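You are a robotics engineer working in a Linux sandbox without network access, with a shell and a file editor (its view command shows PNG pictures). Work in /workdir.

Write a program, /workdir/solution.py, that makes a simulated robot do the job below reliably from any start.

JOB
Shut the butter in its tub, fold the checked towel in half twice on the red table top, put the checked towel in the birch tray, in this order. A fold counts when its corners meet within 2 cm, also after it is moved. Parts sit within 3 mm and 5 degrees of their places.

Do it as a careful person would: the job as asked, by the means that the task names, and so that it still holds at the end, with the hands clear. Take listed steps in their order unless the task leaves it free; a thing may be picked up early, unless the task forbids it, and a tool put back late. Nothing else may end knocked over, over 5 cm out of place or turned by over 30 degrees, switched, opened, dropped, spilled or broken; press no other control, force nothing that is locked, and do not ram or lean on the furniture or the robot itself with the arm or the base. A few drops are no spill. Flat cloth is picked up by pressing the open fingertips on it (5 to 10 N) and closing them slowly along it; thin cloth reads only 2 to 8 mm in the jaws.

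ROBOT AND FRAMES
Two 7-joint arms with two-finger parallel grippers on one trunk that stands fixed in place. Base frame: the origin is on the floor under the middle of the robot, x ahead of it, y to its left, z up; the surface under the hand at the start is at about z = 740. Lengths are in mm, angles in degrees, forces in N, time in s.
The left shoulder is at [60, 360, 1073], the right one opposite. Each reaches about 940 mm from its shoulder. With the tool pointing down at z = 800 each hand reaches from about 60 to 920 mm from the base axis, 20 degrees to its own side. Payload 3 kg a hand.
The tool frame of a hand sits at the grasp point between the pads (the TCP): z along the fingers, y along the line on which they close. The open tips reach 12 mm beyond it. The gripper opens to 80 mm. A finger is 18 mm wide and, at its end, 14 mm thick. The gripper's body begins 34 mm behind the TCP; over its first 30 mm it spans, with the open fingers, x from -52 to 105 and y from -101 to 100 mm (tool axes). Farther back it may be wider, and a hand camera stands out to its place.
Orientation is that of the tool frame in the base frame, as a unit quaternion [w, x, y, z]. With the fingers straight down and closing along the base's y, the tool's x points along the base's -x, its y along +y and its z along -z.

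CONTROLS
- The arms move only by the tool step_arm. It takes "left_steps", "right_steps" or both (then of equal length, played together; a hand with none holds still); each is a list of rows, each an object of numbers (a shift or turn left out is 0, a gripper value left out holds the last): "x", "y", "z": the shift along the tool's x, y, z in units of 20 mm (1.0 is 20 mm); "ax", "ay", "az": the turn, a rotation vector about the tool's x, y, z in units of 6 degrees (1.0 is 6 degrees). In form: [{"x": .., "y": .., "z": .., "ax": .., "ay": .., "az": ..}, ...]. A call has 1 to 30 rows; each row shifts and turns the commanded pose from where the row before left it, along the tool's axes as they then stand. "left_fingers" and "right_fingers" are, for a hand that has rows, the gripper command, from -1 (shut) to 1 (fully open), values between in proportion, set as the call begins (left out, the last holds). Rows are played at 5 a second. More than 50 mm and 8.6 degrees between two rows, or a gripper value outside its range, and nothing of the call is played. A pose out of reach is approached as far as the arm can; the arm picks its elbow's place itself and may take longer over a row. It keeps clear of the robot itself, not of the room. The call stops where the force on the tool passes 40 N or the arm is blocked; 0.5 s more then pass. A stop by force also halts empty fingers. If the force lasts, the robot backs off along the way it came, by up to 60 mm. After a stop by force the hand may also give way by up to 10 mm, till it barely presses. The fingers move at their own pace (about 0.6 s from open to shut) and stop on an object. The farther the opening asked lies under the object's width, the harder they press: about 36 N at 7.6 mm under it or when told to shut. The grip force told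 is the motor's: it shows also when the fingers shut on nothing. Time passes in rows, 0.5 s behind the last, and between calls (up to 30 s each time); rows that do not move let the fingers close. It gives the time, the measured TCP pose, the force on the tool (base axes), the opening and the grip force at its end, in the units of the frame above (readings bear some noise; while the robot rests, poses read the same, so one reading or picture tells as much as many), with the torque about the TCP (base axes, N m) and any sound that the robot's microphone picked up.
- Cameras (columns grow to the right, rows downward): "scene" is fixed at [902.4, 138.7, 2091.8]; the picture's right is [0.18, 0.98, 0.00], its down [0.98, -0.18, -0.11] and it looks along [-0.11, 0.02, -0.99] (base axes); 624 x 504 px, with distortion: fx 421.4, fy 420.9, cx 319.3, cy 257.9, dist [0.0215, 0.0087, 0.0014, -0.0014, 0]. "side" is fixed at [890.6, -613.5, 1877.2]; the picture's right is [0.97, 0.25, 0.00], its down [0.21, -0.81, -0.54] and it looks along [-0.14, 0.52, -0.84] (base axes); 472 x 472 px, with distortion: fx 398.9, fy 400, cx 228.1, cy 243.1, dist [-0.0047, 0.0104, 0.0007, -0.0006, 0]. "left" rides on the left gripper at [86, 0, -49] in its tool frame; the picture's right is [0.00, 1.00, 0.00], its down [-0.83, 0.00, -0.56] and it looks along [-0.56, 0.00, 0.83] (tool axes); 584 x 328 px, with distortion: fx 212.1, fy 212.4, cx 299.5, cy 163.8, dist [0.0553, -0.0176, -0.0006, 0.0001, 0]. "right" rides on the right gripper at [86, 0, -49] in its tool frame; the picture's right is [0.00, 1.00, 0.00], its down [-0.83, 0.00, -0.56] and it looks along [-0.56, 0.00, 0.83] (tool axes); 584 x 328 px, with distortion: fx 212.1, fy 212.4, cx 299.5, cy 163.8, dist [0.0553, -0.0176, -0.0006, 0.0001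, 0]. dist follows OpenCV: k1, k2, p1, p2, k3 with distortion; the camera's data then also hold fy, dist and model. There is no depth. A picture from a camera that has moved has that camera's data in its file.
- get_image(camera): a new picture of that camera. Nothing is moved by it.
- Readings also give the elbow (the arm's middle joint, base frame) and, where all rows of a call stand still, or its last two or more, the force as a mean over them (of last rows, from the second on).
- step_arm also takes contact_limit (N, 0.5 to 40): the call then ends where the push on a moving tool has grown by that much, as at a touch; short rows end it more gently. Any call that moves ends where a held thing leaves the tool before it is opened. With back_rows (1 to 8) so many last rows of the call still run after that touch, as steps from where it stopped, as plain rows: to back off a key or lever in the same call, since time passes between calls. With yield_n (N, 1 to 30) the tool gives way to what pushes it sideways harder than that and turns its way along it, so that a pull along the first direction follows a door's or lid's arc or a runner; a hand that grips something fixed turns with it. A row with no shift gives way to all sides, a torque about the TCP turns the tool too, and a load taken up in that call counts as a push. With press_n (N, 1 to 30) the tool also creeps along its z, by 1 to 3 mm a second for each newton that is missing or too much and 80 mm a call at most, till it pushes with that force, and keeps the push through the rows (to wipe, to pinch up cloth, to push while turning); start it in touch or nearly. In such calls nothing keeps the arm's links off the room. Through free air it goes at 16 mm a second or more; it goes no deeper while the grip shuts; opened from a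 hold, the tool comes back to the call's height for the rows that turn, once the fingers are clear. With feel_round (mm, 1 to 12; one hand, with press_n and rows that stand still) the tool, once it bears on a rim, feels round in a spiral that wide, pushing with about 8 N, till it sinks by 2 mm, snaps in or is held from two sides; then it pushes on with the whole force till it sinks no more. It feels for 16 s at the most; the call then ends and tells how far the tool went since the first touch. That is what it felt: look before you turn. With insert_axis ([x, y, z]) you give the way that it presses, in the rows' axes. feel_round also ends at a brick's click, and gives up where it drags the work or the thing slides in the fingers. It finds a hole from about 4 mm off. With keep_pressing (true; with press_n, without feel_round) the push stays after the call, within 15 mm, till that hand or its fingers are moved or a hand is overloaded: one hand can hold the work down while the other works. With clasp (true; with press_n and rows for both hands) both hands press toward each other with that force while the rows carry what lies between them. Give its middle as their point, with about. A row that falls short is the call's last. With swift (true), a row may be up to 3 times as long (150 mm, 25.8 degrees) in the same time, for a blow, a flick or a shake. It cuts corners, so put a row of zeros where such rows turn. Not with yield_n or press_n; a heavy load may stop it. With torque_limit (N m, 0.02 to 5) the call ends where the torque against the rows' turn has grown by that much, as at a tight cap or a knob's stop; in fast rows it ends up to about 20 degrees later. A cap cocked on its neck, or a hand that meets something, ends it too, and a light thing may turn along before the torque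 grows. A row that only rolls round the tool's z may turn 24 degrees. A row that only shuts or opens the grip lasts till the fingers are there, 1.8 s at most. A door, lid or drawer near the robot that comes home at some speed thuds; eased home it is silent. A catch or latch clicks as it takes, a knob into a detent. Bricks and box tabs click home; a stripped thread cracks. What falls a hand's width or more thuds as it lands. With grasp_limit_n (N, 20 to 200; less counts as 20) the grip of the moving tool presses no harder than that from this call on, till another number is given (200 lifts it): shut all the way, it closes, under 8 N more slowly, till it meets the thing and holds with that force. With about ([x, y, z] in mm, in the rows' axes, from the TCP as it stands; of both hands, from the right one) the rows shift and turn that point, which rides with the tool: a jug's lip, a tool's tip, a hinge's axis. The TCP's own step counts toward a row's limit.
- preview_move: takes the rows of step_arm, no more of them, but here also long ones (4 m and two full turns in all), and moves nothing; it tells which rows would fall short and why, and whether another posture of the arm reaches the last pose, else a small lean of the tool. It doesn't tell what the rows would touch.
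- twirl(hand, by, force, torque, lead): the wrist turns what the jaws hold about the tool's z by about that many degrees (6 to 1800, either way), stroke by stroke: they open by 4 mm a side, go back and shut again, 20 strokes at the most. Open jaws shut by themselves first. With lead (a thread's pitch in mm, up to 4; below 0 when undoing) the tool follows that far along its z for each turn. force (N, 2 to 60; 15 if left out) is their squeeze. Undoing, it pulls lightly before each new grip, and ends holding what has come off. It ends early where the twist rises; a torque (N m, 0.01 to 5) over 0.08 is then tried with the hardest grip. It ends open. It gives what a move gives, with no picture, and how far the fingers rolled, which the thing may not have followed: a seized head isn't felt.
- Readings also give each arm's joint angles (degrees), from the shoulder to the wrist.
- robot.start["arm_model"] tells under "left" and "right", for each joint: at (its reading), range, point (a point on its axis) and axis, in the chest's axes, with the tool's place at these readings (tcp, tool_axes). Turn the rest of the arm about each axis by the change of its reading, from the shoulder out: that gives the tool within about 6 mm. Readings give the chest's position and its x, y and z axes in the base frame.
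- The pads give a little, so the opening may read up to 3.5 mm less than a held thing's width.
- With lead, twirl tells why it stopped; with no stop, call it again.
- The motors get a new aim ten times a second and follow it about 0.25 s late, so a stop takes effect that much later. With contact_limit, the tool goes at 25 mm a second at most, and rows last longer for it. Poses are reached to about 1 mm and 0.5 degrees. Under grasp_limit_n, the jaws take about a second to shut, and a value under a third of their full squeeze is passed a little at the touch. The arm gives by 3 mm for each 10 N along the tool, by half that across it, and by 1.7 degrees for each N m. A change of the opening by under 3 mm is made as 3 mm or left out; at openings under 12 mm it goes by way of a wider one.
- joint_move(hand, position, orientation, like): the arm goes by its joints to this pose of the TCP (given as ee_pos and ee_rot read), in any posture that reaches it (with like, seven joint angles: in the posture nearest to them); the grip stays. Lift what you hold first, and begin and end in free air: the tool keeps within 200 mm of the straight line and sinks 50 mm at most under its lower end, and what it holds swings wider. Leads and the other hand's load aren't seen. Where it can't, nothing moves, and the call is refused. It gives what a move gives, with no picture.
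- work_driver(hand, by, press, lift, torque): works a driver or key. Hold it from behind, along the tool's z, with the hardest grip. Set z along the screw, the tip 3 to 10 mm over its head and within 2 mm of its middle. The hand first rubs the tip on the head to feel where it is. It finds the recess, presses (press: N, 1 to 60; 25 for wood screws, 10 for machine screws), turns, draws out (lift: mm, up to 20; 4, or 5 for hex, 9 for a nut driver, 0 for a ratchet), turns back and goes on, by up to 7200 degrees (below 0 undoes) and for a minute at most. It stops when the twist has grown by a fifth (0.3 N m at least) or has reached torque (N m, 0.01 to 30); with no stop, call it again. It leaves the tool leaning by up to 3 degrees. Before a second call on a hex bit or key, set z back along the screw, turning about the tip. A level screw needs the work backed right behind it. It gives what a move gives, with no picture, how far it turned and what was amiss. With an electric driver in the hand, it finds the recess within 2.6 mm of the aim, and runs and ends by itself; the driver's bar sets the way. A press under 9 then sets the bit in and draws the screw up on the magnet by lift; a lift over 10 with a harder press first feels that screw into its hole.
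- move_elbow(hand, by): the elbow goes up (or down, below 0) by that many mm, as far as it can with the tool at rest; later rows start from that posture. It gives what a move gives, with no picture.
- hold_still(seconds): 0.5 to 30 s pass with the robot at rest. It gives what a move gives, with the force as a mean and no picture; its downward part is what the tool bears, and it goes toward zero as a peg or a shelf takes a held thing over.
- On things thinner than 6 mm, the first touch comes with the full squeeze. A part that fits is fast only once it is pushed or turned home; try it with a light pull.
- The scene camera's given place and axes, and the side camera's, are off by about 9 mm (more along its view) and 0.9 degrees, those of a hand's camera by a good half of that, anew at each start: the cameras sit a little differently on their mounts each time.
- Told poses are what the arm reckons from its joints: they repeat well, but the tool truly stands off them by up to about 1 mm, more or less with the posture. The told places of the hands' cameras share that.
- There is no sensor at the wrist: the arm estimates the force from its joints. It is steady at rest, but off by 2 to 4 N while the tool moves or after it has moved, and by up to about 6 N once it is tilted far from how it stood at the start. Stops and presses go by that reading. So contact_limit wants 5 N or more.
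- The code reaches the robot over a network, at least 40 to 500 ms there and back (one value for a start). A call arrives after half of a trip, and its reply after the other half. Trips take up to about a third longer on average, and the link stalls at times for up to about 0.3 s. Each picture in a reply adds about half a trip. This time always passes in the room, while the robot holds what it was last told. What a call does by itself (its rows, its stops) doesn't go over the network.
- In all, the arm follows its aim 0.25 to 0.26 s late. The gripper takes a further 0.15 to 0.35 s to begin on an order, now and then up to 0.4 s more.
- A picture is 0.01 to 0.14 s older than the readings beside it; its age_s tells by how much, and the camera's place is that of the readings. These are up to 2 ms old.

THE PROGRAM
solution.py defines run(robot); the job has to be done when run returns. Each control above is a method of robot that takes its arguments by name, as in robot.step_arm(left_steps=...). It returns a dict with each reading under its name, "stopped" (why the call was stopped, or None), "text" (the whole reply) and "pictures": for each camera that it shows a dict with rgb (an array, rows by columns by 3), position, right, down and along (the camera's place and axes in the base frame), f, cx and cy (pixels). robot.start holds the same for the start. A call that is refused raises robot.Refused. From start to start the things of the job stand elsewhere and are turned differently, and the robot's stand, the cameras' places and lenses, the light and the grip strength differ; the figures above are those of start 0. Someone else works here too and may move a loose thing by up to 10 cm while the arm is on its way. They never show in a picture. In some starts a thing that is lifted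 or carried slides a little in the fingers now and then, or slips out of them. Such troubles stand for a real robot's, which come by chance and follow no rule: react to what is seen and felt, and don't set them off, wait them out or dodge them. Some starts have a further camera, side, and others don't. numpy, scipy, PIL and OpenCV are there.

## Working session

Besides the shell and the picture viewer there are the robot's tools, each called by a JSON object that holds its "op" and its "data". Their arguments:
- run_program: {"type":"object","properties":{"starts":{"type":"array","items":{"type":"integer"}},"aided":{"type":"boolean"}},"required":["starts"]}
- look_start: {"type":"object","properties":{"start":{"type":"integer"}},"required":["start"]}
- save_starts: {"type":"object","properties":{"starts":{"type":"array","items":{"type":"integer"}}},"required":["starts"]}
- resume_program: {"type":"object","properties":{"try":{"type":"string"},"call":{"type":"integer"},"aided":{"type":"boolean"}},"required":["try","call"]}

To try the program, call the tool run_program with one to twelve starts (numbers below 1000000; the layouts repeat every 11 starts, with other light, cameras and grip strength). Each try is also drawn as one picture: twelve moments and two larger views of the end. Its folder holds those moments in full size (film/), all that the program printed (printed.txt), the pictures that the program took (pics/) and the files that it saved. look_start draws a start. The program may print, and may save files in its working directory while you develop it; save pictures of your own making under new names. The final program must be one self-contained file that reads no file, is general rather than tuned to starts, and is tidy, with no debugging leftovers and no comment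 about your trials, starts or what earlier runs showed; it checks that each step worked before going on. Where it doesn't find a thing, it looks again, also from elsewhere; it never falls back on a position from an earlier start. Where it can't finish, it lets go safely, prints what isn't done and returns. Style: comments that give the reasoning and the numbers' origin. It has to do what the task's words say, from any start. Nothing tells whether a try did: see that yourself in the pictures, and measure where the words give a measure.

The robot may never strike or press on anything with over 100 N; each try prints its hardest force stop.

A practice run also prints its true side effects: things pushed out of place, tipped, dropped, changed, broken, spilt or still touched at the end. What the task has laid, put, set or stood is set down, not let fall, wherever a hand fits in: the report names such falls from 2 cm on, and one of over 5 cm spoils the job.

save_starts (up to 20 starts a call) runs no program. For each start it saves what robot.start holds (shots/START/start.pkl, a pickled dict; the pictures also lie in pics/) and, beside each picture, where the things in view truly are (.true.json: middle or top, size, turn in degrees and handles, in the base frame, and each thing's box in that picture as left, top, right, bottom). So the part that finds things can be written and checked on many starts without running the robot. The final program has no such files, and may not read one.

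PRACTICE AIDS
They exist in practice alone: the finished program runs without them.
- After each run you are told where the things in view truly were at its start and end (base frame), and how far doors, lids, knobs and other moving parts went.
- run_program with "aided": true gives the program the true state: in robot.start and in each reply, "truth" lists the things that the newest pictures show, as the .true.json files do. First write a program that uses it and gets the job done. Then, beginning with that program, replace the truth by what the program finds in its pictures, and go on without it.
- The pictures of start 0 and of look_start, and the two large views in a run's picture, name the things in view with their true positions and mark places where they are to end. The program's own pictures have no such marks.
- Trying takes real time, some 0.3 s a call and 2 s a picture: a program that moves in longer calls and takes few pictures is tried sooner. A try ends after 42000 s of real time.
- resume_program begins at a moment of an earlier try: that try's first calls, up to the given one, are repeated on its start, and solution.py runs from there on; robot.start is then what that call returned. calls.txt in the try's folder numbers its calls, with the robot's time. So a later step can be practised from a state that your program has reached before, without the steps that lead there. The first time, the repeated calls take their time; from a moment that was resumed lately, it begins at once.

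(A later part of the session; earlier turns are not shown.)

```bash
cd /workdir; for s in 12 43 47 107 56 21 37 22; do echo "== $s"; cut -c1-260 runs/036_start$s/log.txt | head -30; done; cat dev/x_b3.py
```

```text
== 12
[19 23s] close_on_butter 43.4 1.3
[23 33s] G 44.8:45.1/0.1(1.6) 44.5:44.0/0.4(1.6) 44.2:44.0/0.1(1.6) 43.9:44.0/0.0(1.4) 43.6:44.0/0.1(1.7) 43.3:43.4/1.3(1.6) | held [ -0.3  -0.6 -22.8] 0 43.4 1.1
[38 56s] close_on_butter 43.5 0.9
[42 66s] G 44.8:45.2/0.1(1.5) 44.5:44.4/0.1(1.5) 44.2:44.4/0.1(1.4) 43.9:44.4/0.1(1.6) 43.6:43.4/0.4(1.4) 43.3:43.5/0.9(6.0) | held [  0.5  -0.2 -23.3] 0 43.5 0.6
[57 85s] close_on_butter 41.8 4.1
[61 95s] G 44.8:44.5/0.0(1.4) 44.5:44.5/0.1(1.5) 44.2:44.5/0.0(1.5) 43.9:43.5/0.1(1.7) 43.6:43.7/0.3(1.8) 43.3:41.8/4.1(1.4) | held [  0.1   0.1 -25.3] 0 41.8 4.2
[81 125s] close_on_butter 43.2 0.6
[85 134s] G 44.8:44.9/0.1(1.5) 44.5:44.9/0.1(1.5) 44.2:43.9/0.5(1.7) 43.9:43.9/0.3(1.4) 43.6:44.0/0.2(6.1) 43.3:43.2/0.6(1.5) | held [ -0.3   0.7 -23.6] 0 43.2 0.8
[98 151s] close_on_butter 43.4 0.9
[102 160s] G 44.8:45.2/0.1(1.6) 44.5:44.2/0.0(1.6) 44.2:44.2/0.0(1.4) 43.9:44.2/0.1(1.4) 43.6:43.4/0.9(1.4) | held [ -0.1  -0.5 -24. ] 0 43.4 0.5
[119 182s] close_on_butter 43.0 1.3
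[123 192s] G 44.8:44.4/0.0(1.5) 44.5:44.4/0.0(1.6) 44.2:44.4/0.1(1.4) 43.9:44.4/0.1(1.4) 43.6:43.5/0.0(1.5) 43.3:43.5/0.2(1.4) 43.0:43.0/1.3(1.4) | held [  0.2  -0.7 -25.3] 0 43.0 1.0
[141 218s] close_on_butter 43.5 1.1
[145 228s] G 44.8:45.1/0.0(1.7) 44.5:45.1/0.1(1.5) 44.2:44.0/0.5(1.6) 43.9:44.2/0.7(6.1) 43.6:43.5/1.1(1.6) | held [ -0.3   0.6 -23.6] 0 43.5 0.6
[170 261s] close_on_butter 41.7 0.8
[174 271s] G 44.8:44.5/0.3(1.5) 44.5:44.5/0.0(1.6) 44.2:44.5/0.0(1.6) 43.9:43.7/0.8(1.5) 43.6:43.4/0.0(1.9) 43.3:43.4/0.0(1.4) 43.0:43.4/0.0(1.5) 42.7:42.3/0.1(1.6) 42.4:42.3/0.1(1.7) 42.1:42.3/0.0(1.6) 41.8:41.7/0.8(1.7) | held [  0.2   0.1 -23.5] 0 41.7 0.6
[203 313s] close_on_butter 41.1 1.4
[207 322s] G 44.8:44.5/0.0(1.6) 44.5:44.5/0.2(1.4) 44.2:44.5/0.0(1.7) 43.9:43.5/0.0(1.5) 43.6:43.5/0.1(1.6) 43.3:43.5/0.0(1.4) 43.0:42.7/0.1(1.6) 42.7:42.7/0.0(1.8) 42.4:42.7/0.0(1.7) 42.1:42.7/0.0(1.5) 41.8:41.7/0.3(1.4) 41.5:41.8/0.0(6.0) 41.2:41.1/1.4(1.7) 
[225 350s] close_on_butter 43.5 1.0
[229 359s] G 44.8:45.1/0.1(1.5) 44.5:44.2/0.3(1.5) 44.2:44.4/0.1(1.6) 43.9:44.4/0.7(6.0) 43.6:43.5/1.0(1.6) | held [  0.3   0.5 -22.9] 0 43.5 1.1
[254 394s] close_on_butter 41.7 1.0
[258 403s] G 44.8:44.5/0.0(2.0) 44.5:44.5/0.0(1.4) 44.2:44.5/0.0(1.6) 43.9:43.9/0.8(1.7) 43.6:43.4/0.0(1.9) 43.3:43.4/0.0(1.4) 43.0:43.4/0.0(1.6) 42.7:42.3/0.2(1.7) 42.4:42.3/0.1(1.4) 42.1:42.3/0.0(1.5) 41.8:41.7/1.0(1.7) | held [  0.2   0.1 -22.9] 0 41.7 0.8
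[281 433s] close_on_butter 41.7 0.6
[285 443s] G 44.8:44.5/0.0(1.5) 44.5:44.5/0.0(1.6) 44.2:44.5/0.1(1.7) 43.9:43.5/0.0(1.5) 43.6:43.5/0.1(1.4) 43.3:43.5/0.0(1.4) 43.0:42.7/0.1(1.5) 42.7:42.7/0.1(1.7) 42.4:42.7/0.0(1.6) 42.1:41.7/0.6(1.7) | held [  0.2  -0.2 -23.7] 0 41.7 1.2
== 43
[16 28s] close_on_butter 43.5 1.3
[20 38s] G 44.8:45.1/0.0(2.0) 44.5:44.0/0.2(1.6) 44.2:44.0/0.4(1.9) 43.9:44.3/0.2(6.2) 43.6:43.5/1.3(1.7) | held [ -0.2   0.3 -22.8] 1 43.5 1.1
[33 59s] close_on_butter 43.5 1.0
[37 69s] G 44.8:44.3/0.1(1.7) 44.5:44.3/0.0(1.9) 44.2:44.3/0.1(1.8) 43.9:44.3/0.0(1.8) 43.6:43.5/1.0(1.9) | held [ -0.2   0.2 -23.1] 0 43.5 0.4
[52 97s] close_on_butter 43.2 1.3
[56 107s] G 44.8:44.6/0.0(1.7) 44.5:44.6/0.1(1.9) 44.2:44.6/0.1(1.6) 43.9:43.7/0.8(2.0) 43.6:43.7/0.5(6.2) 43.3:43.2/1.3(1.9) | held [ -0.2   0.3 -24.1] 0 43.2 1.2
[74 134s] close_on_butter 43.5 1.4
[78 144s] G 44.8:45.1/0.1(1.7) 44.5:44.0/0.1(1.9) 44.2:44.3/0.0(1.6) 43.9:44.3/0.2(1.9) 43.6:43.5/1.4(1.7) | held [ -0.6   0.2 -22.9] 0 43.5 0.4
[91 165s] close_on_butter 43.5 0.6
[95 175s] G 44.8:44.3/0.1(1.9) 44.5:44.3/0.0(1.9) 44.2:44.3/0.0(1.7) 43.9:44.3/0.0(1.6) 43.6:43.5/0.6(1.8) | held [  0.2  -0.2 -23.3] 0 43.5 0.8
[110 203s] close_on_butter 43.2 1.8
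[114 213s] G 44.8:44.6/0.1(1.8) 44.5:44.6/0.0(1.6) 44.2:44.6/0.1(1.9) 43.9:43.7/0.3(1.8) 43.6:43.7/0.2(6.3) 43.3:43.2/1.8(1.9) | held [ -0.1   0.1 -24. ] 0 43.2 1.8
[132 245s] close_on_butter 43.5 0.6
[136 255s] G 44.8:45.1/0.0(1.9) 44.5:44.3/0.1(1.9) 44.2:44.3/0.6(1.7) 43.9:44.3/0.3(6.3) 43.6:43.5/0.6(1.9) | held [  0.6  -0.5 -23.2] 0 43.5 0.9
[159 291s] close_on_butter 41.9 1.2
[163 301s] G 44.8:44.6/0.0(1.7) 44.5:44.6/0.1(1.9) 44.2:44.6/0.1(1.7) 43.9:43.7/1.0(1.7) 43.6:43.5/0.1(2.4) 43.3:43.5/0.0(1.7) 43.0:43.5/0.0(1.7) 42.7:42.4/0.1(1.9) 42.4:42.7/0.4(1.7) 42.1:41.9/1.2(1.7) | held [  0.8   0.1 -22.6] 0 41.9 1.4
[186 336s] close_on_butter 42.1 1.1
[190 346s] G 44.8:44.8/0.0(1.7) 44.5:44.8/0.0(1.6) 44.2:44.0/0.0(1.7) 43.9:44.0/0.1(1.6) 43.6:44.0/0.0(1.7) 43.3:42.9/0.0(1.6) 43.0:42.9/0.2(1.6) 42.7:42.9/0.1(1.6) 42.4:42.9/0.1(1.9) 42.1:42.1/1.1(1.8) | held [  0.2  -0.2 -23.9] 0 42.1 0.6
[208 374s] close_on_butter 43.5 1.5
[212 384s] G 44.8:45.1/0.1(1.7) 44.5:44.3/0.5(1.8) 44.2:44.3/0.2(1.8) 43.9:44.3/0.2(1.6) 43.6:43.5/1.5(1.9) | held [ -0.4   0.2 -22.4] 0 43.5 1.7
[237 424s] close_on_butter 41.9 1.5
[241 434s] G 44.8:44.6/0.1(1.7) 44.5:44.6/0.2(1.8) 44.2:44.6/0.0(1.9) 43.9:43.7/1.0(1.7) 43.6:43.5/0.0(2.6) 43.3:43.5/0.0(1.7) 43.0:43.5/0.0(1.9) 42.7:42.4/0.3(1.9) 42.4:42.7/0.5(2.1) 42.1:42.7/0.1(1.7) 41.8:41.9/1.5(1.9) | held [ -0.5   1.  -23.3] 0 41.9 1.3
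[264 469s] close_on_butter 42.1 0.7
[268 479s] G 44.8:44.8/0.0(1.9) 44.5:44.8/0.0(2.1) 44.2:43.7/0.1(1.8) 43.9:43.7/0.1(1.9) 43.6:43.7/0.1(1.6) 43.3:42.9/0.0(1.7) 43.0:42.9/0.0(1.7) 42.7:42.9/0.0(1.9) 42.4:42.9/0.0(2.1) 42.1:42.1/0.7(1.6) | held [ -0.7  -0.1 -25.1] 0 42.1 0.5
== 47
[17 19s] close_on_butter 43.5 1.2
[21 29s] G 44.8:45.1/0.0(1.6) 44.5:44.0/0.4(1.4) 44.2:44.3/0.8(1.6) 43.9:44.3/0.1(1.4) 43.6:43.5/1.2(1.4) | held [  0.3  -0.9 -23.1] 0 43.5 1.2
[34 44s] close_on_butter 42.4 4.0
[38 54s] G 44.8:44.6/0.0(1.6) 44.5:44.6/0.1(1.6) 44.2:44.6/0.1(1.6) 43.9:43.7/1.0(1.4) 43.6:42.4/4.0(1.6) | held [  0.5  -0.1 -23.9] 0 42.4 3.9
[49 68s] close_on_butter 43.7 1.5
[53 77s] G 44.8:44.3/0.6(1.6) 44.5:44.3/0.5(1.4) 44.2:44.6/0.3(1.4) 43.9:43.7/1.5(1.6) | held [  1.5  -0.1 -24.2] 1 43.7 1.3
[71 100s] close_on_butter 42.4 4.0
[75 109s] G 44.8:44.8/0.1(1.3) 44.5:44.8/0.1(1.7) 44.2:44.0/0.7(1.4) 43.9:44.0/0.4(2.0) 43.6:42.4/4.0(1.5) | held [ -0.7   0.6 -21.8] 0 42.4 3.9
[110 163s] STOP stopped in row 3 (left hand): the held thing left  [('left', [591.7, 302.2, 783.6], [-0.5, 0.9, -0.1])]
[110 163s] close_on_butter 40.2 1.4
[114 173s] G 44.8:44.3/0.4(1.4) 44.5:44.6/0.4(1.6) 44.2:44.6/0.5(1.4) 43.9:43.7/0.6(1.6) 43.6:43.2/0.1(2.1) 43.3:43.2/0.0(1.4) 43.0:43.2/0.0(1.4) 42.7:42.4/0.1(1.4) 42.4:42.4/0.1(1.6) 42.1:42.4/0.0(1.6) 41.8:42.4/0.1(2.0) 41.5:41.3/0.4(1.6) 41.2:41.3/0.1(6.0) 
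[145 218s] close_on_butter 39.4 3.8
[149 228s] G 44.8:45.4/0.0(1.6) 44.5:44.3/0.1(1.6) 44.2:44.3/0.1(1.6) 43.9:44.3/0.1(1.4) 43.6:43.2/0.1(1.4) 43.3:43.2/0.0(1.4) 43.0:43.2/0.1(1.6) 42.7:42.4/0.0(1.6) 42.4:42.4/0.1(1.4) 42.1:42.4/0.0(1.4) 41.8:42.4/0.1(1.4) 41.5:41.3/0.3(1.6) 41.2:41.3/0.1(6.0) 
[177 261s] close_on_butter 40.5 3.5
[181 271s] G 44.8:45.4/0.0(1.4) 44.5:44.3/0.1(1.6) 44.2:44.3/0.1(1.4) 43.9:44.3/0.0(1.6) 43.6:43.2/0.3(1.4) 43.3:43.5/0.3(1.3) 43.0:43.5/0.0(1.4) 42.7:42.4/0.3(1.6) 42.4:42.4/0.3(1.4) 42.1:40.5/3.5(1.3) | held [ -3.4   2.1 -22.8] 0 40.5 3.4
[206 303s] close_on_butter 41.6 0.6
[210 312s] G 44.8:44.6/0.0(1.6) 44.5:44.6/0.1(1.6) 44.2:44.6/0.0(1.6) 43.9:43.5/0.0(1.6) 43.6:43.5/0.1(1.4) 43.3:43.5/0.1(1.4) 43.0:43.5/0.1(1.7) 42.7:42.4/0.2(1.3) 42.4:42.4/0.1(1.7) 42.1:42.4/0.0(1.6) 41.8:41.6/0.6(1.6) | held [ -3.7   2.6 -23.7] 0 41.6 0.7
[235 343s] close_on_butter 42.1 1.0
[239 352s] G 44.8:44.8/0.1(1.4) 44.5:44.8/0.0(1.4) 44.2:43.7/0.1(1.4) 43.9:43.7/0.0(1.6) 43.6:43.7/0.0(1.4) 43.3:43.7/0.0(1.6) 43.0:42.7/0.1(1.6) 42.7:42.7/0.1(1.4) 42.4:42.7/0.0(1.4) 42.1:41.9/0.3(1.4) 41.8:42.1/1.0(1.4) | held [  1.8   2.4 -35.5] 0 41.9 0.0
[257 379s] close_on_butter 41.9 2.7
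[261 389s] G 44.8:44.8/0.0(1.4) 44.5:44.8/0.0(1.4) 44.2:44.0/0.0(1.6) 43.9:44.0/0.6(6.0) 43.6:41.9/2.7(1.4) | held [ -2.4  -2.1 -23.9] 1 41.9 2.5
[280 413s] close_on_butter 43.2 0.6
[284 422s] G 44.8:44.8/0.0(1.4) 44.5:44.8/0.1(1.6) 44.2:43.7/0.1(1.6) 43.9:43.7/0.1(1.6) 43.6:43.7/0.1(1.4) 43.3:42.9/0.2(1.4) 43.0:43.2/0.2(1.4) 42.7:43.2/0.6(1.4) | held [ -6.7  -3.3 -36. ] 0 43.2 0.1
[287 426s] OFF [ -6.8  -3.5 -34.1]
== 107
[16 24s] close_on_butter 43.3 0.7
[20 34s] G 44.8:45.0/0.0(1.5) 44.5:44.1/0.3(1.8) 44.2:44.1/0.0(1.5) 43.9:44.3/0.1(6.1) 43.6:43.3/0.7(1.7) | held [ -1.8  -0.3 -22.5] 0 43.3 1.4
[33 50s] close_on_butter 43.5 0.6
[37 60s] G 44.8:44.5/0.1(1.7) 44.5:44.5/0.1(1.7) 44.2:44.5/0.1(1.5) 43.9:44.5/0.0(1.5) 43.6:43.5/0.6(1.5) | held [ -1.1   0.  -24.1] 0 43.5 0.5
[52 85s] close_on_butter 43.1 2.0
[56 95s] G 44.8:44.6/0.1(1.5) 44.5:44.6/0.0(1.7) 44.2:44.6/0.0(1.7) 43.9:43.7/0.9(1.7) 43.6:43.9/0.8(6.1) 43.3:43.1/2.0(1.7) | held [ -1.4  -0.1 -24.2] 0 43.1 1.7
[76 126s] close_on_butter 42.0 3.9
[80 136s] G 44.8:45.0/0.0(1.7) 44.5:44.1/0.0(1.5) 44.2:44.3/0.2(1.7) 43.9:44.3/0.1(6.1) 43.6:43.3/0.4(1.8) 43.3:42.0/3.9(1.5) | held [ -0.6   0.8 -23.9] 0 42.0 3.7
[115 188s] close_on_butter 40.5 1.3
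[119 198s] G 44.8:45.0/0.1(1.5) 44.5:45.0/0.2(1.5) 44.2:44.1/0.4(1.5) 43.9:44.1/0.6(6.1) 43.6:43.3/0.4(1.5) 43.3:43.1/0.1(1.9) 43.0:43.1/0.1(1.7) 42.7:43.1/0.0(1.4) 42.4:42.2/0.1(1.6) 42.1:42.2/0.0(1.7) 41.8:42.2/0.1(1.5) 41.5:41.0/0.0(1.5) 41.2:41.0/0.1(1.5) 
[152 243s] close_on_butter 40.5 0.9
[156 253s] G 44.8:44.5/0.1(1.5) 44.5:44.5/0.1(1.7) 44.2:44.5/0.0(1.7) 43.9:44.5/0.1(1.8) 43.6:43.3/0.1(1.7) 43.3:43.3/0.1(1.7) 43.0:43.3/0.0(1.5) 42.7:42.4/0.1(1.5) 42.4:42.4/0.0(1.7) 42.1:42.4/0.1(1.5) 41.8:41.4/0.1(1.7) 41.5:41.4/0.0(1.5) 41.2:41.4/0.1(1.5) 
[180 285s] close_on_butter 42.8 0.6
[184 295s] G 44.8:44.6/0.0(1.7) 44.5:44.6/0.0(1.5) 44.2:44.6/0.0(1.7) 43.9:43.5/0.1(1.7) 43.6:43.5/0.0(1.5) 43.3:43.5/0.0(1.5) 43.0:42.8/0.3(1.7) 42.7:42.8/0.6(1.9) | held [  7.3  -2.2 -35. ] 0 42.8 0.1
[187 299s] OFF [  6.5  -3.4 -32.8]
[205 328s] close_on_butter 43.1 1.3
[209 338s] G 44.8:44.6/0.1(1.7) 44.5:44.6/0.0(1.7) 44.2:43.9/0.4(1.7) 43.9:43.9/0.4(1.7) 43.6:44.1/0.0(6.1) 43.3:43.1/1.3(1.7) | held [  0.8   0.6 -22.3] 1 43.1 1.0
[224 362s] close_on_butter 43.5 0.8
[228 372s] G 44.8:45.2/0.1(1.5) 44.5:44.3/0.1(1.5) 44.2:44.3/0.0(1.5) 43.9:44.3/0.0(1.7) 43.6:43.3/0.4(1.7) 43.3:43.5/0.8(6.1) | held [  2.8  -2.4 -35.6] 0 43.3 0.0
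[231 376s] OFF [  0.7  -2.  -33.2]
== 56
[18 22s] close_on_butter 43.2 0.9
[22 32s] G 44.8:44.9/0.0(1.7) 44.5:44.1/0.1(1.4) 44.2:44.1/0.0(1.4) 43.9:44.1/0.0(1.5) 43.6:44.1/0.0(1.6) 43.3:43.2/0.9(1.4) | held [  0.4  -1.  -23.5] 0 43.2 0.5
[35 49s] close_on_butter 43.5 0.6
[39 59s] G 44.8:45.2/0.1(1.7) 44.5:44.4/0.1(1.6) 44.2:44.4/0.0(1.6) 43.9:44.4/0.1(1.5) 43.6:43.5/0.6(1.4) | held [ -0.1  -0.5 -25.3] 0 43.5 0.5
[54 78s] close_on_butter 42.0 3.3
[58 88s] G 44.8:44.4/0.1(1.7) 44.5:44.4/0.1(1.5) 44.2:44.4/0.0(1.6) 43.9:43.5/0.1(1.6) 43.6:43.8/0.4(1.5) 43.3:42.0/3.3(1.4) | held [  0.8  -0.9 -25.7] 0 42.0 3.1
[80 116s] close_on_butter 41.8 3.9
[84 126s] G 44.8:44.9/0.1(1.7) 44.5:44.9/0.0(1.6) 44.2:44.1/0.1(1.5) 43.9:44.1/0.0(1.6) 43.6:44.1/0.0(1.6) 43.3:43.2/0.5(1.6) 43.0:41.8/3.9(1.5) | held [ -0.2   0.2 -22.9] 0 41.8 3.5
[99 146s] close_on_butter 43.2 1.2
[103 155s] G 44.8:44.9/0.1(1.6) 44.5:44.9/0.1(1.5) 44.2:44.1/0.3(1.6) 43.9:44.1/0.1(1.6) 43.6:44.1/0.1(1.4) 43.3:43.2/1.2(1.4) | held [  0.3   0.6 -24.1] 0 43.2 0.7
[128 189s] close_on_butter 41.5 1.0
[132 198s] G 44.8:45.2/0.1(1.7) 44.5:44.4/0.0(1.4) 44.2:44.4/0.0(1.6) 43.9:44.4/0.0(1.5) 43.6:43.5/0.4(1.7) 43.3:43.5/0.0(1.9) 43.0:43.5/0.1(1.4) 42.7:42.3/0.0(1.4) 42.4:42.3/0.0(1.5) 42.1:42.3/0.1(1.4) 41.8:41.5/1.0(1.6) | held [  0.   -0.3 -25.3] 0 41.5 0.7
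[154 226s] close_on_butter 42.9 0.8
[158 236s] G 44.8:44.7/0.0(1.7) 44.5:44.7/0.2(1.6) 44.2:44.7/0.0(1.6) 43.9:43.5/0.0(1.5) 43.6:43.5/0.0(1.7) 43.3:43.5/0.1(1.5) 43.0:42.9/0.8(1.6) | held [ -0.8   0.3 -22.5] 1 42.9 0.5
[173 255s] close_on_butter 43.2 0.6
[177 264s] G 44.8:44.9/0.0(1.6) 44.5:44.9/0.0(1.4) 44.2:43.8/0.0(1.7) 43.9:43.8/0.1(1.6) 43.6:43.8/0.2(1.7) 43.3:43.2/0.6(1.5) | held [ -0.2  -0.5 -25.1] 1 43.2 0.3
[196 289s] close_on_butter 42.6 0.6
[200 299s] G 44.8:45.2/0.0(1.6) 44.5:44.1/0.1(1.7) 44.2:44.1/0.0(1.5) 43.9:44.1/0.1(1.4) 43.6:44.1/0.0(1.4) 43.3:43.2/0.1(1.6) 43.0:43.2/0.0(1.6) 42.7:42.6/0.6(1.6) | held [ -1.4   1.1 -25.3] 1 42.6 0.3
[226 332s] close_on_butter 42.3 1.5
[230 342s] G 44.8:44.7/0.0(1.4) 44.5:44.7/0.0(1.6) 44.2:44.7/0.0(1.7) 43.9:43.5/0.4(1.5) 43.6:43.5/0.0(1.6) 43.3:43.5/0.0(1.6) 43.0:42.9/0.4(1.5) 42.7:42.9/0.5(1.5) 42.4:42.3/1.5(1.6) | held [  0.5   0.  -23.3] 0 42.3 1.3
[249 367s] close_on_butter 42.6 0.8
[253 376s] G 44.8:44.4/0.1(1.6) 44.5:44.4/0.0(1.7) 44.2:44.4/0.1(1.4) 43.9:44.4/0.1(1.6) 43.6:43.5/0.1(1.6) 43.3:43.5/0.2(1.5) 43.0:43.5/0.0(1.5) 42.7:42.6/0.8(1.4) | held [  0.4   0.  -23.6] 0 42.6 0.6
[270 398s] close_on_butter 42.9 0.8
[274 408s] G 44.8:44.7/0.0(1.6) 44.5:44.7/0.0(1.7) 44.2:43.8/0.0(1.5) 43.9:43.8/0.0(1.6) 43.6:43.8/0.1(1.6) 43.3:43.8/0.0(1.7) 43.0:42.9/0.8(1.6) | held [  0.8  -0.2 -25.1] 0 42.9 0.4
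== 21
[18 20s] close_on_butter 42.3 2.7
[22 30s] G 44.8:45.1/0.0(1.6) 44.5:44.1/0.4(1.5) 44.2:44.1/0.5(1.4) 43.9:44.1/0.0(1.4) 43.6:43.8/0.3(1.6) 43.3:42.3/2.7(1.8) | held [ -0.   1. -23.] 1 42.3 3.5
[37 52s] close_on_butter 43.4 0.8
[41 61s] G 44.8:44.4/0.1(1.5) 44.5:44.4/0.1(1.4) 44.2:44.4/0.1(1.6) 43.9:43.8/0.8(1.4) 43.6:43.8/0.3(6.0) 43.3:43.4/0.8(1.6) | held [ -0.6   1.4 -23.8] 0 43.4 0.9
[56 80s] close_on_butter 42.3 3.0
[60 89s] G 44.8:44.4/0.1(1.3) 44.5:44.4/0.1(1.6) 44.2:44.4/0.0(1.6) 43.9:44.4/0.1(1.6) 43.6:43.8/0.5(1.6) 43.3:42.3/3.0(1.7) | held [ -0.5   1.6 -24.8] 0 42.3 2.6
[80 113s] close_on_butter 43.4 1.2
[84 123s] G 44.8:44.4/0.1(1.6) 44.5:44.4/0.1(1.4) 44.2:44.4/0.1(1.6) 43.9:43.8/0.1(1.4) 43.6:43.8/0.2(1.4) 43.3:43.4/1.2(1.5) | held [ -0.2  -0.1 -23.3] 0 43.4 0.3
[99 141s] close_on_butter 42.3 2.9
[103 150s] G 44.8:44.4/0.1(1.5) 44.5:44.4/0.1(1.6) 44.2:44.4/0.0(1.6) 43.9:44.4/0.1(1.6) 43.6:43.8/0.5(1.6) 43.3:42.3/2.9(1.3) | held [ -0.4   0.3 -24.8] 0 42.3 3.3
[118 169s] close_on_butter 42.3 3.1
[122 178s] G 44.8:44.4/0.0(1.5) 44.5:44.4/0.0(1.4) 44.2:44.4/0.1(1.4) 43.9:44.4/0.2(1.4) 43.6:43.8/0.7(1.4) 43.3:42.3/3.1(1.7) | held [ -0.5   0.4 -25. ] 0 42.3 3.5
[140 200s] close_on_butter 42.7 3.5
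[144 209s] G 44.8:44.4/0.7(1.4) 44.5:44.4/0.6(1.6) 44.2:44.4/0.1(1.5) 43.9:43.8/0.9(1.4) 43.6:42.7/3.5(1.7) | held [  0.9   0.8 -22.3] 0 42.7 3.2
[161 235s] close_on_butter 43.4 1.6
[165 245s] G 44.8:44.8/0.0(1.5) 44.5:44.8/0.1(1.4) 44.2:44.1/0.6(1.6) 43.9:44.1/0.3(6.0) 43.6:43.8/0.7(1.4) 43.3:43.8/0.6(2.0) 43.0:43.4/1.6(1.6) | held [  0.1   0.  -23.2] 1 43.4 1.3
[182 266s] close_on_butter 43.4 1.6
[186 276s] G 44.8:44.4/0.1(1.4) 44.5:44.4/0.1(1.6) 44.2:44.4/0.1(1.6) 43.9:43.8/0.4(1.4) 43.6:43.8/0.0(1.9) 43.3:43.8/0.7(1.4) 43.0:43.4/1.6(1.8) | held [  0.    0.3 -24. ] 0 43.4 1.5
[204 297s] close_on_butter 42.7 3.2
[208 307s] G 44.8:44.4/0.1(1.4) 44.5:44.4/0.0(1.5) 44.2:44.4/0.0(1.6) 43.9:43.8/0.5(1.3) 43.6:42.7/3.2(1.8) | held [ -1.3   1.2 -23.3] 0 42.7 2.9
[223 325s] STOP stopped in row 2 (left hand): the held thing left  [('left', [587.1, 357.5, 783.6], [-1.7, 2.8, -0.5])]
[223 325s] close_on_butter 40.2 13.6
[227 334s] G 44.8:44.8/0.1(1.6) 44.5:44.8/0.0(1.4) 44.2:44.1/0.1(1.6) 43.9:44.1/0.1(1.6) 43.6:43.8/1.0(1.6) 43.3:40.2/13.6(1.3) | held [  2.9  -0.4 -35.5] 0 43.4 0.1
[230 338s] OFF [  0.3  -0.  -33.1]
== 37
[18 27s] close_on_butter 43.5 0.7
[22 37s] G 44.8:44.9/0.0(1.7) 44.5:44.1/0.3(1.5) 44.2:44.4/0.6(1.4) 43.9:44.4/0.6(6.1) 43.6:43.8/1.0(1.5) 43.3:43.5/0.7(2.4) | held [ -0.7  -0.1 -34.2] 0 43.5 0.0
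[39 58s] close_on_butter 42.9 0.8
[43 68s] G 44.8:44.7/0.0(1.5) 44.5:44.7/0.0(1.5) 44.2:44.7/0.1(1.7) 43.9:43.5/0.0(1.6) 43.6:43.5/0.0(1.5) 43.3:43.5/0.0(1.4) 43.0:42.9/0.8(1.6) | held [ -0.9  -0.2 -23.7] 0 42.9 0.8
[60 95s] close_on_butter 43.2 0.6
[64 105s] G 44.8:44.9/0.1(1.5) 44.5:44.9/0.2(1.6) 44.2:43.8/0.0(1.7) 43.9:43.8/0.1(1.5) 43.6:43.8/0.0(1.5) 43.3:43.2/0.2(1.6) 43.0:43.2/0.6(6.1) | held [ -1.4   0.1 -36.3] 0 43.2 0.1
[82 128s] close_on_butter 43.5 0.8
[86 138s] G 44.8:44.4/0.1(1.7) 44.5:44.4/0.1(1.7) 44.2:44.4/0.0(1.5) 43.9:44.4/0.1(1.4) 43.6:43.5/0.8(1.5) | held [ -0.4   0.  -21.7] 0 43.5 0.1
[101 162s] close_on_butter 43.2 1.0
[105 172s] G 44.8:44.7/0.0(1.6) 44.5:44.7/0.0(1.7) 44.2:44.7/0.0(1.7) 43.9:43.8/0.5(1.4) 43.6:43.8/0.2(6.1) 43.3:43.2/1.0(1.7) | held [ -0.3   0.5 -23.4] 1 43.2 0.5
[120 193s] close_on_butter 42.3 2.5
[124 202s] G 44.8:44.4/0.0(1.7) 44.5:44.4/0.0(1.6) 44.2:44.4/0.1(1.5) 43.9:44.4/0.0(1.7) 43.6:43.5/0.3(1.6) 43.3:42.3/2.5(2.3) | held [  0.2   1.2 -24.4] 0 42.3 3.0
[144 228s] close_on_butter 43.5 0.6
[148 238s] G 44.8:45.2/0.0(1.6) 44.5:44.1/0.1(1.6) 44.2:44.1/0.1(1.7) 43.9:44.1/0.1(1.5) 43.6:43.5/0.4(1.6) 43.3:43.5/0.6(2.4) | held [ -0.4   4.8 -35.4] 0 43.5 0.1
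[151 241s] OFF [  0.2   3.9 -32. ]
[171 273s] close_on_butter 42.9 0.9
[175 282s] G 44.8:44.4/0.1(1.7) 44.5:44.4/0.1(1.5) 44.2:44.4/0.0(2.0) 43.9:44.4/0.2(1.5) 43.6:43.5/0.1(1.7) 43.3:43.5/0.1(6.0) 43.0:42.9/0.9(1.5) | held [  0.9   0.3 -23. ] 1 42.9 1.1
[194 312s] close_on_butter 42.9 1.1
[198 322s] G 44.8:44.9/0.1(1.6) 44.5:44.1/0.2(1.7) 44.2:44.1/0.1(1.5) 43.9:44.1/0.1(1.6) 43.6:44.1/0.0(1.6) 43.3:43.2/0.5(1.5) 43.0:43.5/0.4(6.1) 42.7:42.9/1.1(1.4) | held [  0.1   0.1 -24.3] 0 42.9 1.1
[215 345s] close_on_butter 42.9 1.0
[219 354s] G 44.8:44.7/0.1(1.5) 44.5:44.7/0.0(1.6) 44.2:43.8/0.0(1.5) 43.9:43.8/0.0(1.7) 43.6:43.8/0.0(1.6) 43.3:43.8/0.1(1.7) 43.0:42.9/1.0(1.7) | held [ -5.9  -1.2 -36.2] 0 42.9 0.0
== 22
[16 24s] close_on_butter 43.4 1.9
[20 34s] G 44.8:45.1/0.1(1.5) 44.5:44.2/0.3(1.5) 44.2:44.2/0.2(1.5) 43.9:44.2/0.1(5.9) 43.6:43.4/1.9(1.3) | held [  0.4   0.  -22.2] 0 43.4 0.7
[35 57s] close_on_butter 43.1 1.7
[39 66s] G 44.8:44.5/0.1(1.3) 44.5:44.5/0.1(1.5) 44.2:44.5/0.1(1.5) 43.9:43.7/1.1(1.6) 43.6:44.0/0.3(6.0) 43.3:43.1/1.7(1.6) | held [  2.3   0.4 -24.2] 0 43.1 2.1
[54 89s] close_on_butter 42.0 3.9
[58 98s] G 44.8:45.1/0.0(1.6) 44.5:44.2/0.1(1.4) 44.2:44.2/0.1(1.5) 43.9:44.2/0.1(5.9) 43.6:43.7/0.8(1.5) 43.3:42.0/3.9(1.7) | held [  2.3  -0.3 -25. ] 0 42.0 3.7
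[76 124s] close_on_butter 43.4 0.9
[80 133s] G 44.8:45.1/0.0(1.4) 44.5:44.2/0.0(1.4) 44.2:44.2/1.0(1.6) 43.9:44.2/0.3(6.0) 43.6:43.4/0.9(1.6) | held [  0.3  -0.3 -22.4] 0 43.4 1.1
[95 152s] close_on_butter 43.4 1.9
[99 161s] G 44.8:44.5/0.0(1.6) 44.5:44.5/0.1(1.6) 44.2:44.5/0.0(1.4) 43.9:43.7/1.1(1.4) 43.6:44.0/0.3(1.4) 43.3:43.4/1.9(1.6) | held [  0.5  -0.  -23.8] 1 43.1 1.9
[114 178s] close_on_butter 42.0 4.0
[118 188s] G 44.8:45.1/0.0(1.3) 44.5:44.2/0.3(1.4) 44.2:44.2/0.2(1.4) 43.9:44.2/0.0(1.4) 43.6:43.7/0.8(1.4) 43.3:42.0/4.0(1.7) | held [  0.8  -0.3 -24.3] 1 42.0 4.3
[138 209s] close_on_butter 42.0 4.5
[142 219s] G 44.8:45.1/0.1(1.6) 44.5:44.2/0.6(1.4) 44.2:44.2/0.8(1.4) 43.9:44.2/0.3(1.4) 43.6:43.7/1.2(1.3) 43.3:42.0/4.5(1.3) | held [ -0.6   0.3 -23.6] 0 42.0 3.9
[157 246s] close_on_butter 42.3 3.4
[161 255s] G 44.8:45.1/0.0(1.6) 44.5:44.2/1.0(1.6) 44.2:44.2/0.1(6.0) 43.9:44.5/0.0(5.9) 43.6:43.7/0.6(1.4) 43.3:42.3/3.4(1.8) | held [ -0.7   0.4 -23.1] 0 42.3 3.9
[176 278s] close_on_butter 42.0 3.7
[180 287s] G 44.8:45.1/0.0(1.4) 44.5:44.2/0.2(1.4) 44.2:44.2/0.2(1.7) 43.9:44.2/0.3(5.9) 43.6:43.7/0.7(1.5) 43.3:42.0/3.7(1.5) | held [ -0.1  -0.  -24.9] 0 42.0 4.6
[201 312s] close_on_butter 42.3 3.9
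[205 321s] G 44.8:45.1/0.0(1.5) 44.5:44.2/1.1(1.5) 44.2:44.2/0.1(1.5) 43.9:44.2/0.3(1.3) 43.6:43.7/1.2(1.5) 43.3:42.3/3.9(1.5) | held [ -0.2  -1.4 -23.8] 0 42.3 4.1
[220 340s] close_on_butter 42.0 4.3
[224 349s] G 44.8:45.1/0.0(1.6) 44.5:44.2/0.2(1.6) 44.2:44.2/0.4(1.8) 43.9:44.2/0.2(1.4) 43.6:43.7/0.9(1.6) 43.3:42.0/4.3(1.4) | held [ -0.8  -1.1 -24.7] 0 42.3 4.1
[239 367s] close_on_butter 42.3 4.3
[243 376s] G 44.8:45.1/0.0(1.3) 44.5:44.2/0.2(1.5) 44.2:44.2/0.6(1.6) 43.9:44.2/0.5(1.4) 43.6:43.7/1.4(1.4) 43.3:42.3/4.3(1.4) | held [ -0.9  -0.9 -25.4] 1 42.3 3.9

# ---- experiment: repeated light grips on the butter
def print(*a): _log('PRINT', *a)
_steps = []
_st2 = Arms.stay
def _stay2(s, hands, rows, opening=None, **o):
    t = s.reading['time_s']; _st2(s, hands, rows, opening, **o)
    if rows == 3: _steps.append('%.1f:%.1f/%.1f(%.1f)' % (opening, s.opening('left'), s.squeeze('left'), s.reading['time_s'] - t))
Arms.stay = _stay2
def _run(robot):
    arms = Arms(robot); h = 'left'; D = Dairy(arms, None); D.hand = h
    arms.move(h, (np.array([620., 320, 200]), DOWN), opening=63)
    for yaw in (0, -90, -45, -135):
        arms.look(h); b = _foot('butter'); ax = facing(yaw)
        arms.move(h, (b + UP * 70, ax), opening=63)
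        arms.look(h); b = _foot('butter')
        arms.settle(h, (b + UP * 23, ax), opening=63)
        for k in range(3):
            arms.look(h); b = _foot('butter'); p = arms.tip(h)
            if apart(b, p) > 5 or abs(b[2] - p[2] + 23) > 3: _log('OFF', b - p); break
            _steps.clear(); D.close_on_butter(); g = ' '.join(_steps)
            arms.move(h, (p + UP * 12, ax), step=15)
            arms.move(h, *[(p + [x, 0, 12], ax) for x in (-15, 15) * 5 + (0,)], step=25)
            robot.hold_still(seconds=3); arms.look(h)
            _log('G', g, '| held', _foot('butter') - arms.tip(h), _tr(_N['butter'])['tilt'], arms.opening(h), arms.squeeze(h))
            arms.move(h, (p + UP * 0.7, ax), step=6); arms.stay([h], 2, 63)
        arms.rise([h], 90)
```

```bash
cd /workdir; cat dev/p2.py
```

```text
# ---------------------------------------------------------------------------- arms

class Arms:
    """The two hands: their poses in the table's frame, their moves and their cameras."""

    def __init__(self, robot):
        self.robot, self.reading = robot, robot.start
        self.frame = UP * TABLE_HEIGHT, np.eye(3)
        self.mounts = dict.fromkeys(HANDS)
        self.load = self.stuck = None

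    def pose(self, hand):
        origin, axes = self.frame
        tool = Rotation.from_quat(np.roll(self.reading[f'{hand}_ee_rot'], -1)).as_matrix()
        return (self.reading[f'{hand}_ee_pos'] + TIP * tool[:, 2] - origin) @ axes, axes.T @ tool

    def tip(self, hand):
        return self.pose(hand)[0]

    def opening(self, hand):
        return self.reading[f'{hand}_grip_width']

    def squeeze(self, hand):
        return self.reading[f'{hand}_gripper_force']

    def shoulder(self, hand):
        origin, axes = self.frame
        return (SHOULDER * [1, SIDE[hand], 1] - origin) @ axes

    def lean_for(self, hand, place, heading=None):
        """The least lean that brings a place within reach, and its heading (outward by default)."""
        line = place - self.shoulder(hand)
        heading = bearing(line) if heading is None else heading
        for lean in np.arange(0, 70, 0.5):
            fingers = facing(0, lean, heading)[:, 2]
            wrist = line - WRIST_BACK * fingers
            aside = np.linalg.norm(np.cross(wrist, fingers)) - WRIST_ASIDE
            if np.hypot(wrist @ fingers, aside) < STRETCH:
                break
        return lean, heading

    def reaching(self, hand, place, yaw=0.0):
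        """The pose at a place with the fingers as nearly upright as the arm allows."""
        return place, facing(yaw, *self.lean_for(hand, place))

    def look(self, *hands):
        return [View(self.robot.get_image(camera=hand)['pictures'][hand], self.frame,
                     self.mounts[hand], self.pose(hand), self.opening(hand)) for hand in hands]

    def _play(self, rows, opening, **options):
        for hand in rows:
            options[f'{hand}_steps'] = rows[hand]
            if opening is not None:
                options[f'{hand}_fingers'] = float(np.clip(opening / 40 - 1, -1, 1))
        self.reading = self.robot.step_arm(**options)
        return self.reading['stopped']

    def stay(self, hands, rows, opening=None, **options):
        """Let rows pass at rest, while the fingers move or the tools press down."""
        self._play({hand: [{}] * rows for hand in hands}, opening, **options)

    def _paths(self, ways, step, turning):
        """Poses in even steps along the ways, the hands keeping time with each other."""
        def numbers(hand, pose):
            # Yaw is counted from the middle of the wrist's range, so no turn runs into its stop.
            tilt, middle = tilt_of(-pose[1][:, 2]), -55 * SIDE[hand]
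            yaw = bearing(-(swing(tilt).T @ pose[1])[:, 0])
            return np.r_[pose[0], tilt, middle + wrap(yaw - middle)]

        marks = np.array([[numbers(hand, pose) for pose in [self.pose(hand)] + way]
                          for hand, way in ways.items()]).swapaxes(0, 1)
        path = [marks[0]]
        for start, end in zip(marks, marks[1:]):
            change = end - start
            shifts = np.linalg.norm(change[:, :3], axis=1) / step
            turns = (np.linalg.norm(change[:, 3:5], axis=1) + np.abs(change[:, 5])) / turning
            path += list(np.linspace(start, end, int(max(*shifts, *turns)) + 2)[1:])
        path.append(path[-1])  # a row at rest, so that a picture taken next is a still one
        return {hand: [(p[k, :3], swing(p[k, 3:5]) @ facing(p[k, 5])) for p in path]
                for k, hand in enumerate(ways)}

    @staticmethod
    def _row(start, end):
        shift = (end[0] - start[0] - TIP * (end[1] - start[1])[:, 2]) @ start[1] / 20
        twist = np.degrees(Rotation.from_matrix(start[1].T @ end[1]).as_rotvec()) / 6
        return dict(zip(('x', 'y', 'z', 'ax', 'ay', 'az'), map(float, [*shift, *twist])))

    @staticmethod
    def _gap(one, other):
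        """How far two poses differ; a degree counts as 3 mm, what it makes at the wrist."""
        twist = np.degrees(Rotation.from_matrix(one[1].T @ other[1]).magnitude())
        return np.linalg.norm(one[0] - other[0]) + 3 * twist

    def go(self, ways, opening=None, step=40.0, turning=8.0, **options):
        """Move hands together, each through its list of poses. True if a touch ended it.

        A call takes 30 rows, and may end early; the way is then gone on with from there.
        """
        for _ in range(6):
            paths = self._paths(ways, step, turning)
            stop = self._play({hand: list(map(self._row, path[:30], path[1:]))
                               for hand, path in paths.items()}, opening, **options)
            if stop and 'left the tool' in stop:  # a light grip can seem lost when it isn't
                self.check_load()
            elif stop and 'contact_limit' in options:
                return True
            elif stop:
                raise Setback(f'a move was stopped: {stop}')
            gaps = np.array([[self._gap(pose, self.pose(hand)) for pose in path]
                             for hand, path in paths.items()])
            if not stop and gaps[:, -1].max() < 20 and gaps.shape[1] <= 31:
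                return False
            reached = min(gaps.sum(0).argmin(), 30, gaps.shape[1] - 2)
            ways = {hand: path[reached + 1:] for hand, path in paths.items()}
        self.stuck = list(ways)[gaps[:, -1].argmax()]
        raise Setback(f"the {self.stuck} arm can't follow")

    def unwind(self):
        """Bring an arm that couldn't follow back to its usual posture, by its joints."""
        hand, self.stuck = self.stuck, None
        if hand and self.tip(hand)[2] > 60:  # such a move may sink by 50 mm
            self.reading = self.robot.joint_move(
                hand=hand, position=[620, 320 * SIDE[hand], TABLE_HEIGHT + LOOKOUT],
                orientation=[0, 0, 1, 0], like=USUAL_POSTURE)

    def move(self, hand, *poses, **options):
        return self.go({hand: list(poses)}, **options)

    def settle(self, hand, pose, **options):
        """Go to a pose exactly. The first move after a touch ends some mm off, the next doesn't."""
        for _ in range(3):
            self.move(hand, pose, **options)
            miss = np.linalg.norm(self.tip(hand) - pose[0])
            if miss < 1.2:
                break
        if miss > 4:
            raise Setback(f'the {hand} hand fell {miss:.0f} mm short of its place')

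    def lower(self, hand, place, axes):
        """Go on slowly, and stop at a touch. The force reading wanders by up to 4 N."""
        return self.move(hand, (place, axes), contact_limit=6)

    def rise(self, hands, z, **options):
        """Lift the hands straight up, to this height at least."""
        self.go({hand: [(at(self.tip(hand), max(z, self.tip(hand)[2])), self.pose(hand)[1])]
                 for hand in hands}, **options)

    def check_load(self):
        if self.load and not self.load.is_held():
            name, self.load = self.load.name, None
            raise Setback(f'the {name} slipped out of the fingers')
```

```bash
cd /workdir; ls -d runs/03[2-5]*; for d in runs/032* runs/033* runs/035*; do echo "== $d"; cut -c1-200 $d/log.txt 2>/dev/null | head -40; done; cat dev/x_b2.py
```

```text
runs/032_start107
runs/033_start107
runs/034_start107
runs/034_start12
runs/034_start21
runs/034_start22
runs/034_start25
runs/034_start35
runs/034_start37
runs/034_start43
runs/034_start47
runs/034_start56
runs/035_start107
== runs/032_start107
== runs/033_start107
== runs/035_start107

# ---- experiment: ways of closing on the butter
def print(*a): _log('PRINT', *a)
def _run(robot):
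    arms = Arms(robot); h = 'left'
    arms.move(h, (np.array([620., 320, 200]), DOWN), opening=0); arms.stay([h], 2, 0)
    _log('FMAX', arms.squeeze(h))
    arms.stay([h], 1, 63)
    n = 0
    for yaw in (0, -90, -45, -135):
        arms.look(h); b = _foot('butter'); ax = facing(yaw)
        arms.move(h, (b + UP * 70, ax), opening=63)
        arms.look(h); b = _foot('butter')
        arms.settle(h, (b + UP * 23, ax), opening=63)
        arms.look(h); _log('YAW', yaw, _foot('butter') - arms.tip(h))
        if apart(_foot('butter'), arms.tip(h)) > 5:
            arms.rise([h], 90); continue
        for k in range(20):
            w = (42.5, 41.5, 40.5, 39.5)[n % 4]; moving = (n // 4) % 2; n += 1
            arms.stay([h], 1, 52)
            t0 = arms.reading['time_s']
            rows = [dict(z=0.01), dict(z=-0.01), dict(z=0.01), dict(z=-0.01)] if moving else [{}] * 3
            stop = arms._play({h: rows}, w); a = arms.opening(h), arms.squeeze(h), arms.reading['time_s'] - t0
            r = robot.hold_still(seconds=1); o, f = r['left_grip_width'], r['left_gripper_force']
            due = np.interp(o, [38, 40, 41, 42, 43, 44], [20, 12, 7.5, 4, 1.6, 0.3])
            bad = f < 0.45 * due - 0.3 or a[1] > 14 or o < 39.6
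            _log('C', w, moving, '%.1f %.1f %.1f' % a, o, f, 'STOP' if stop else '-', 'BAD' if bad else '')
            if bad: break
        arms.stay([h], 2, 63); arms.rise([h], 90)
```

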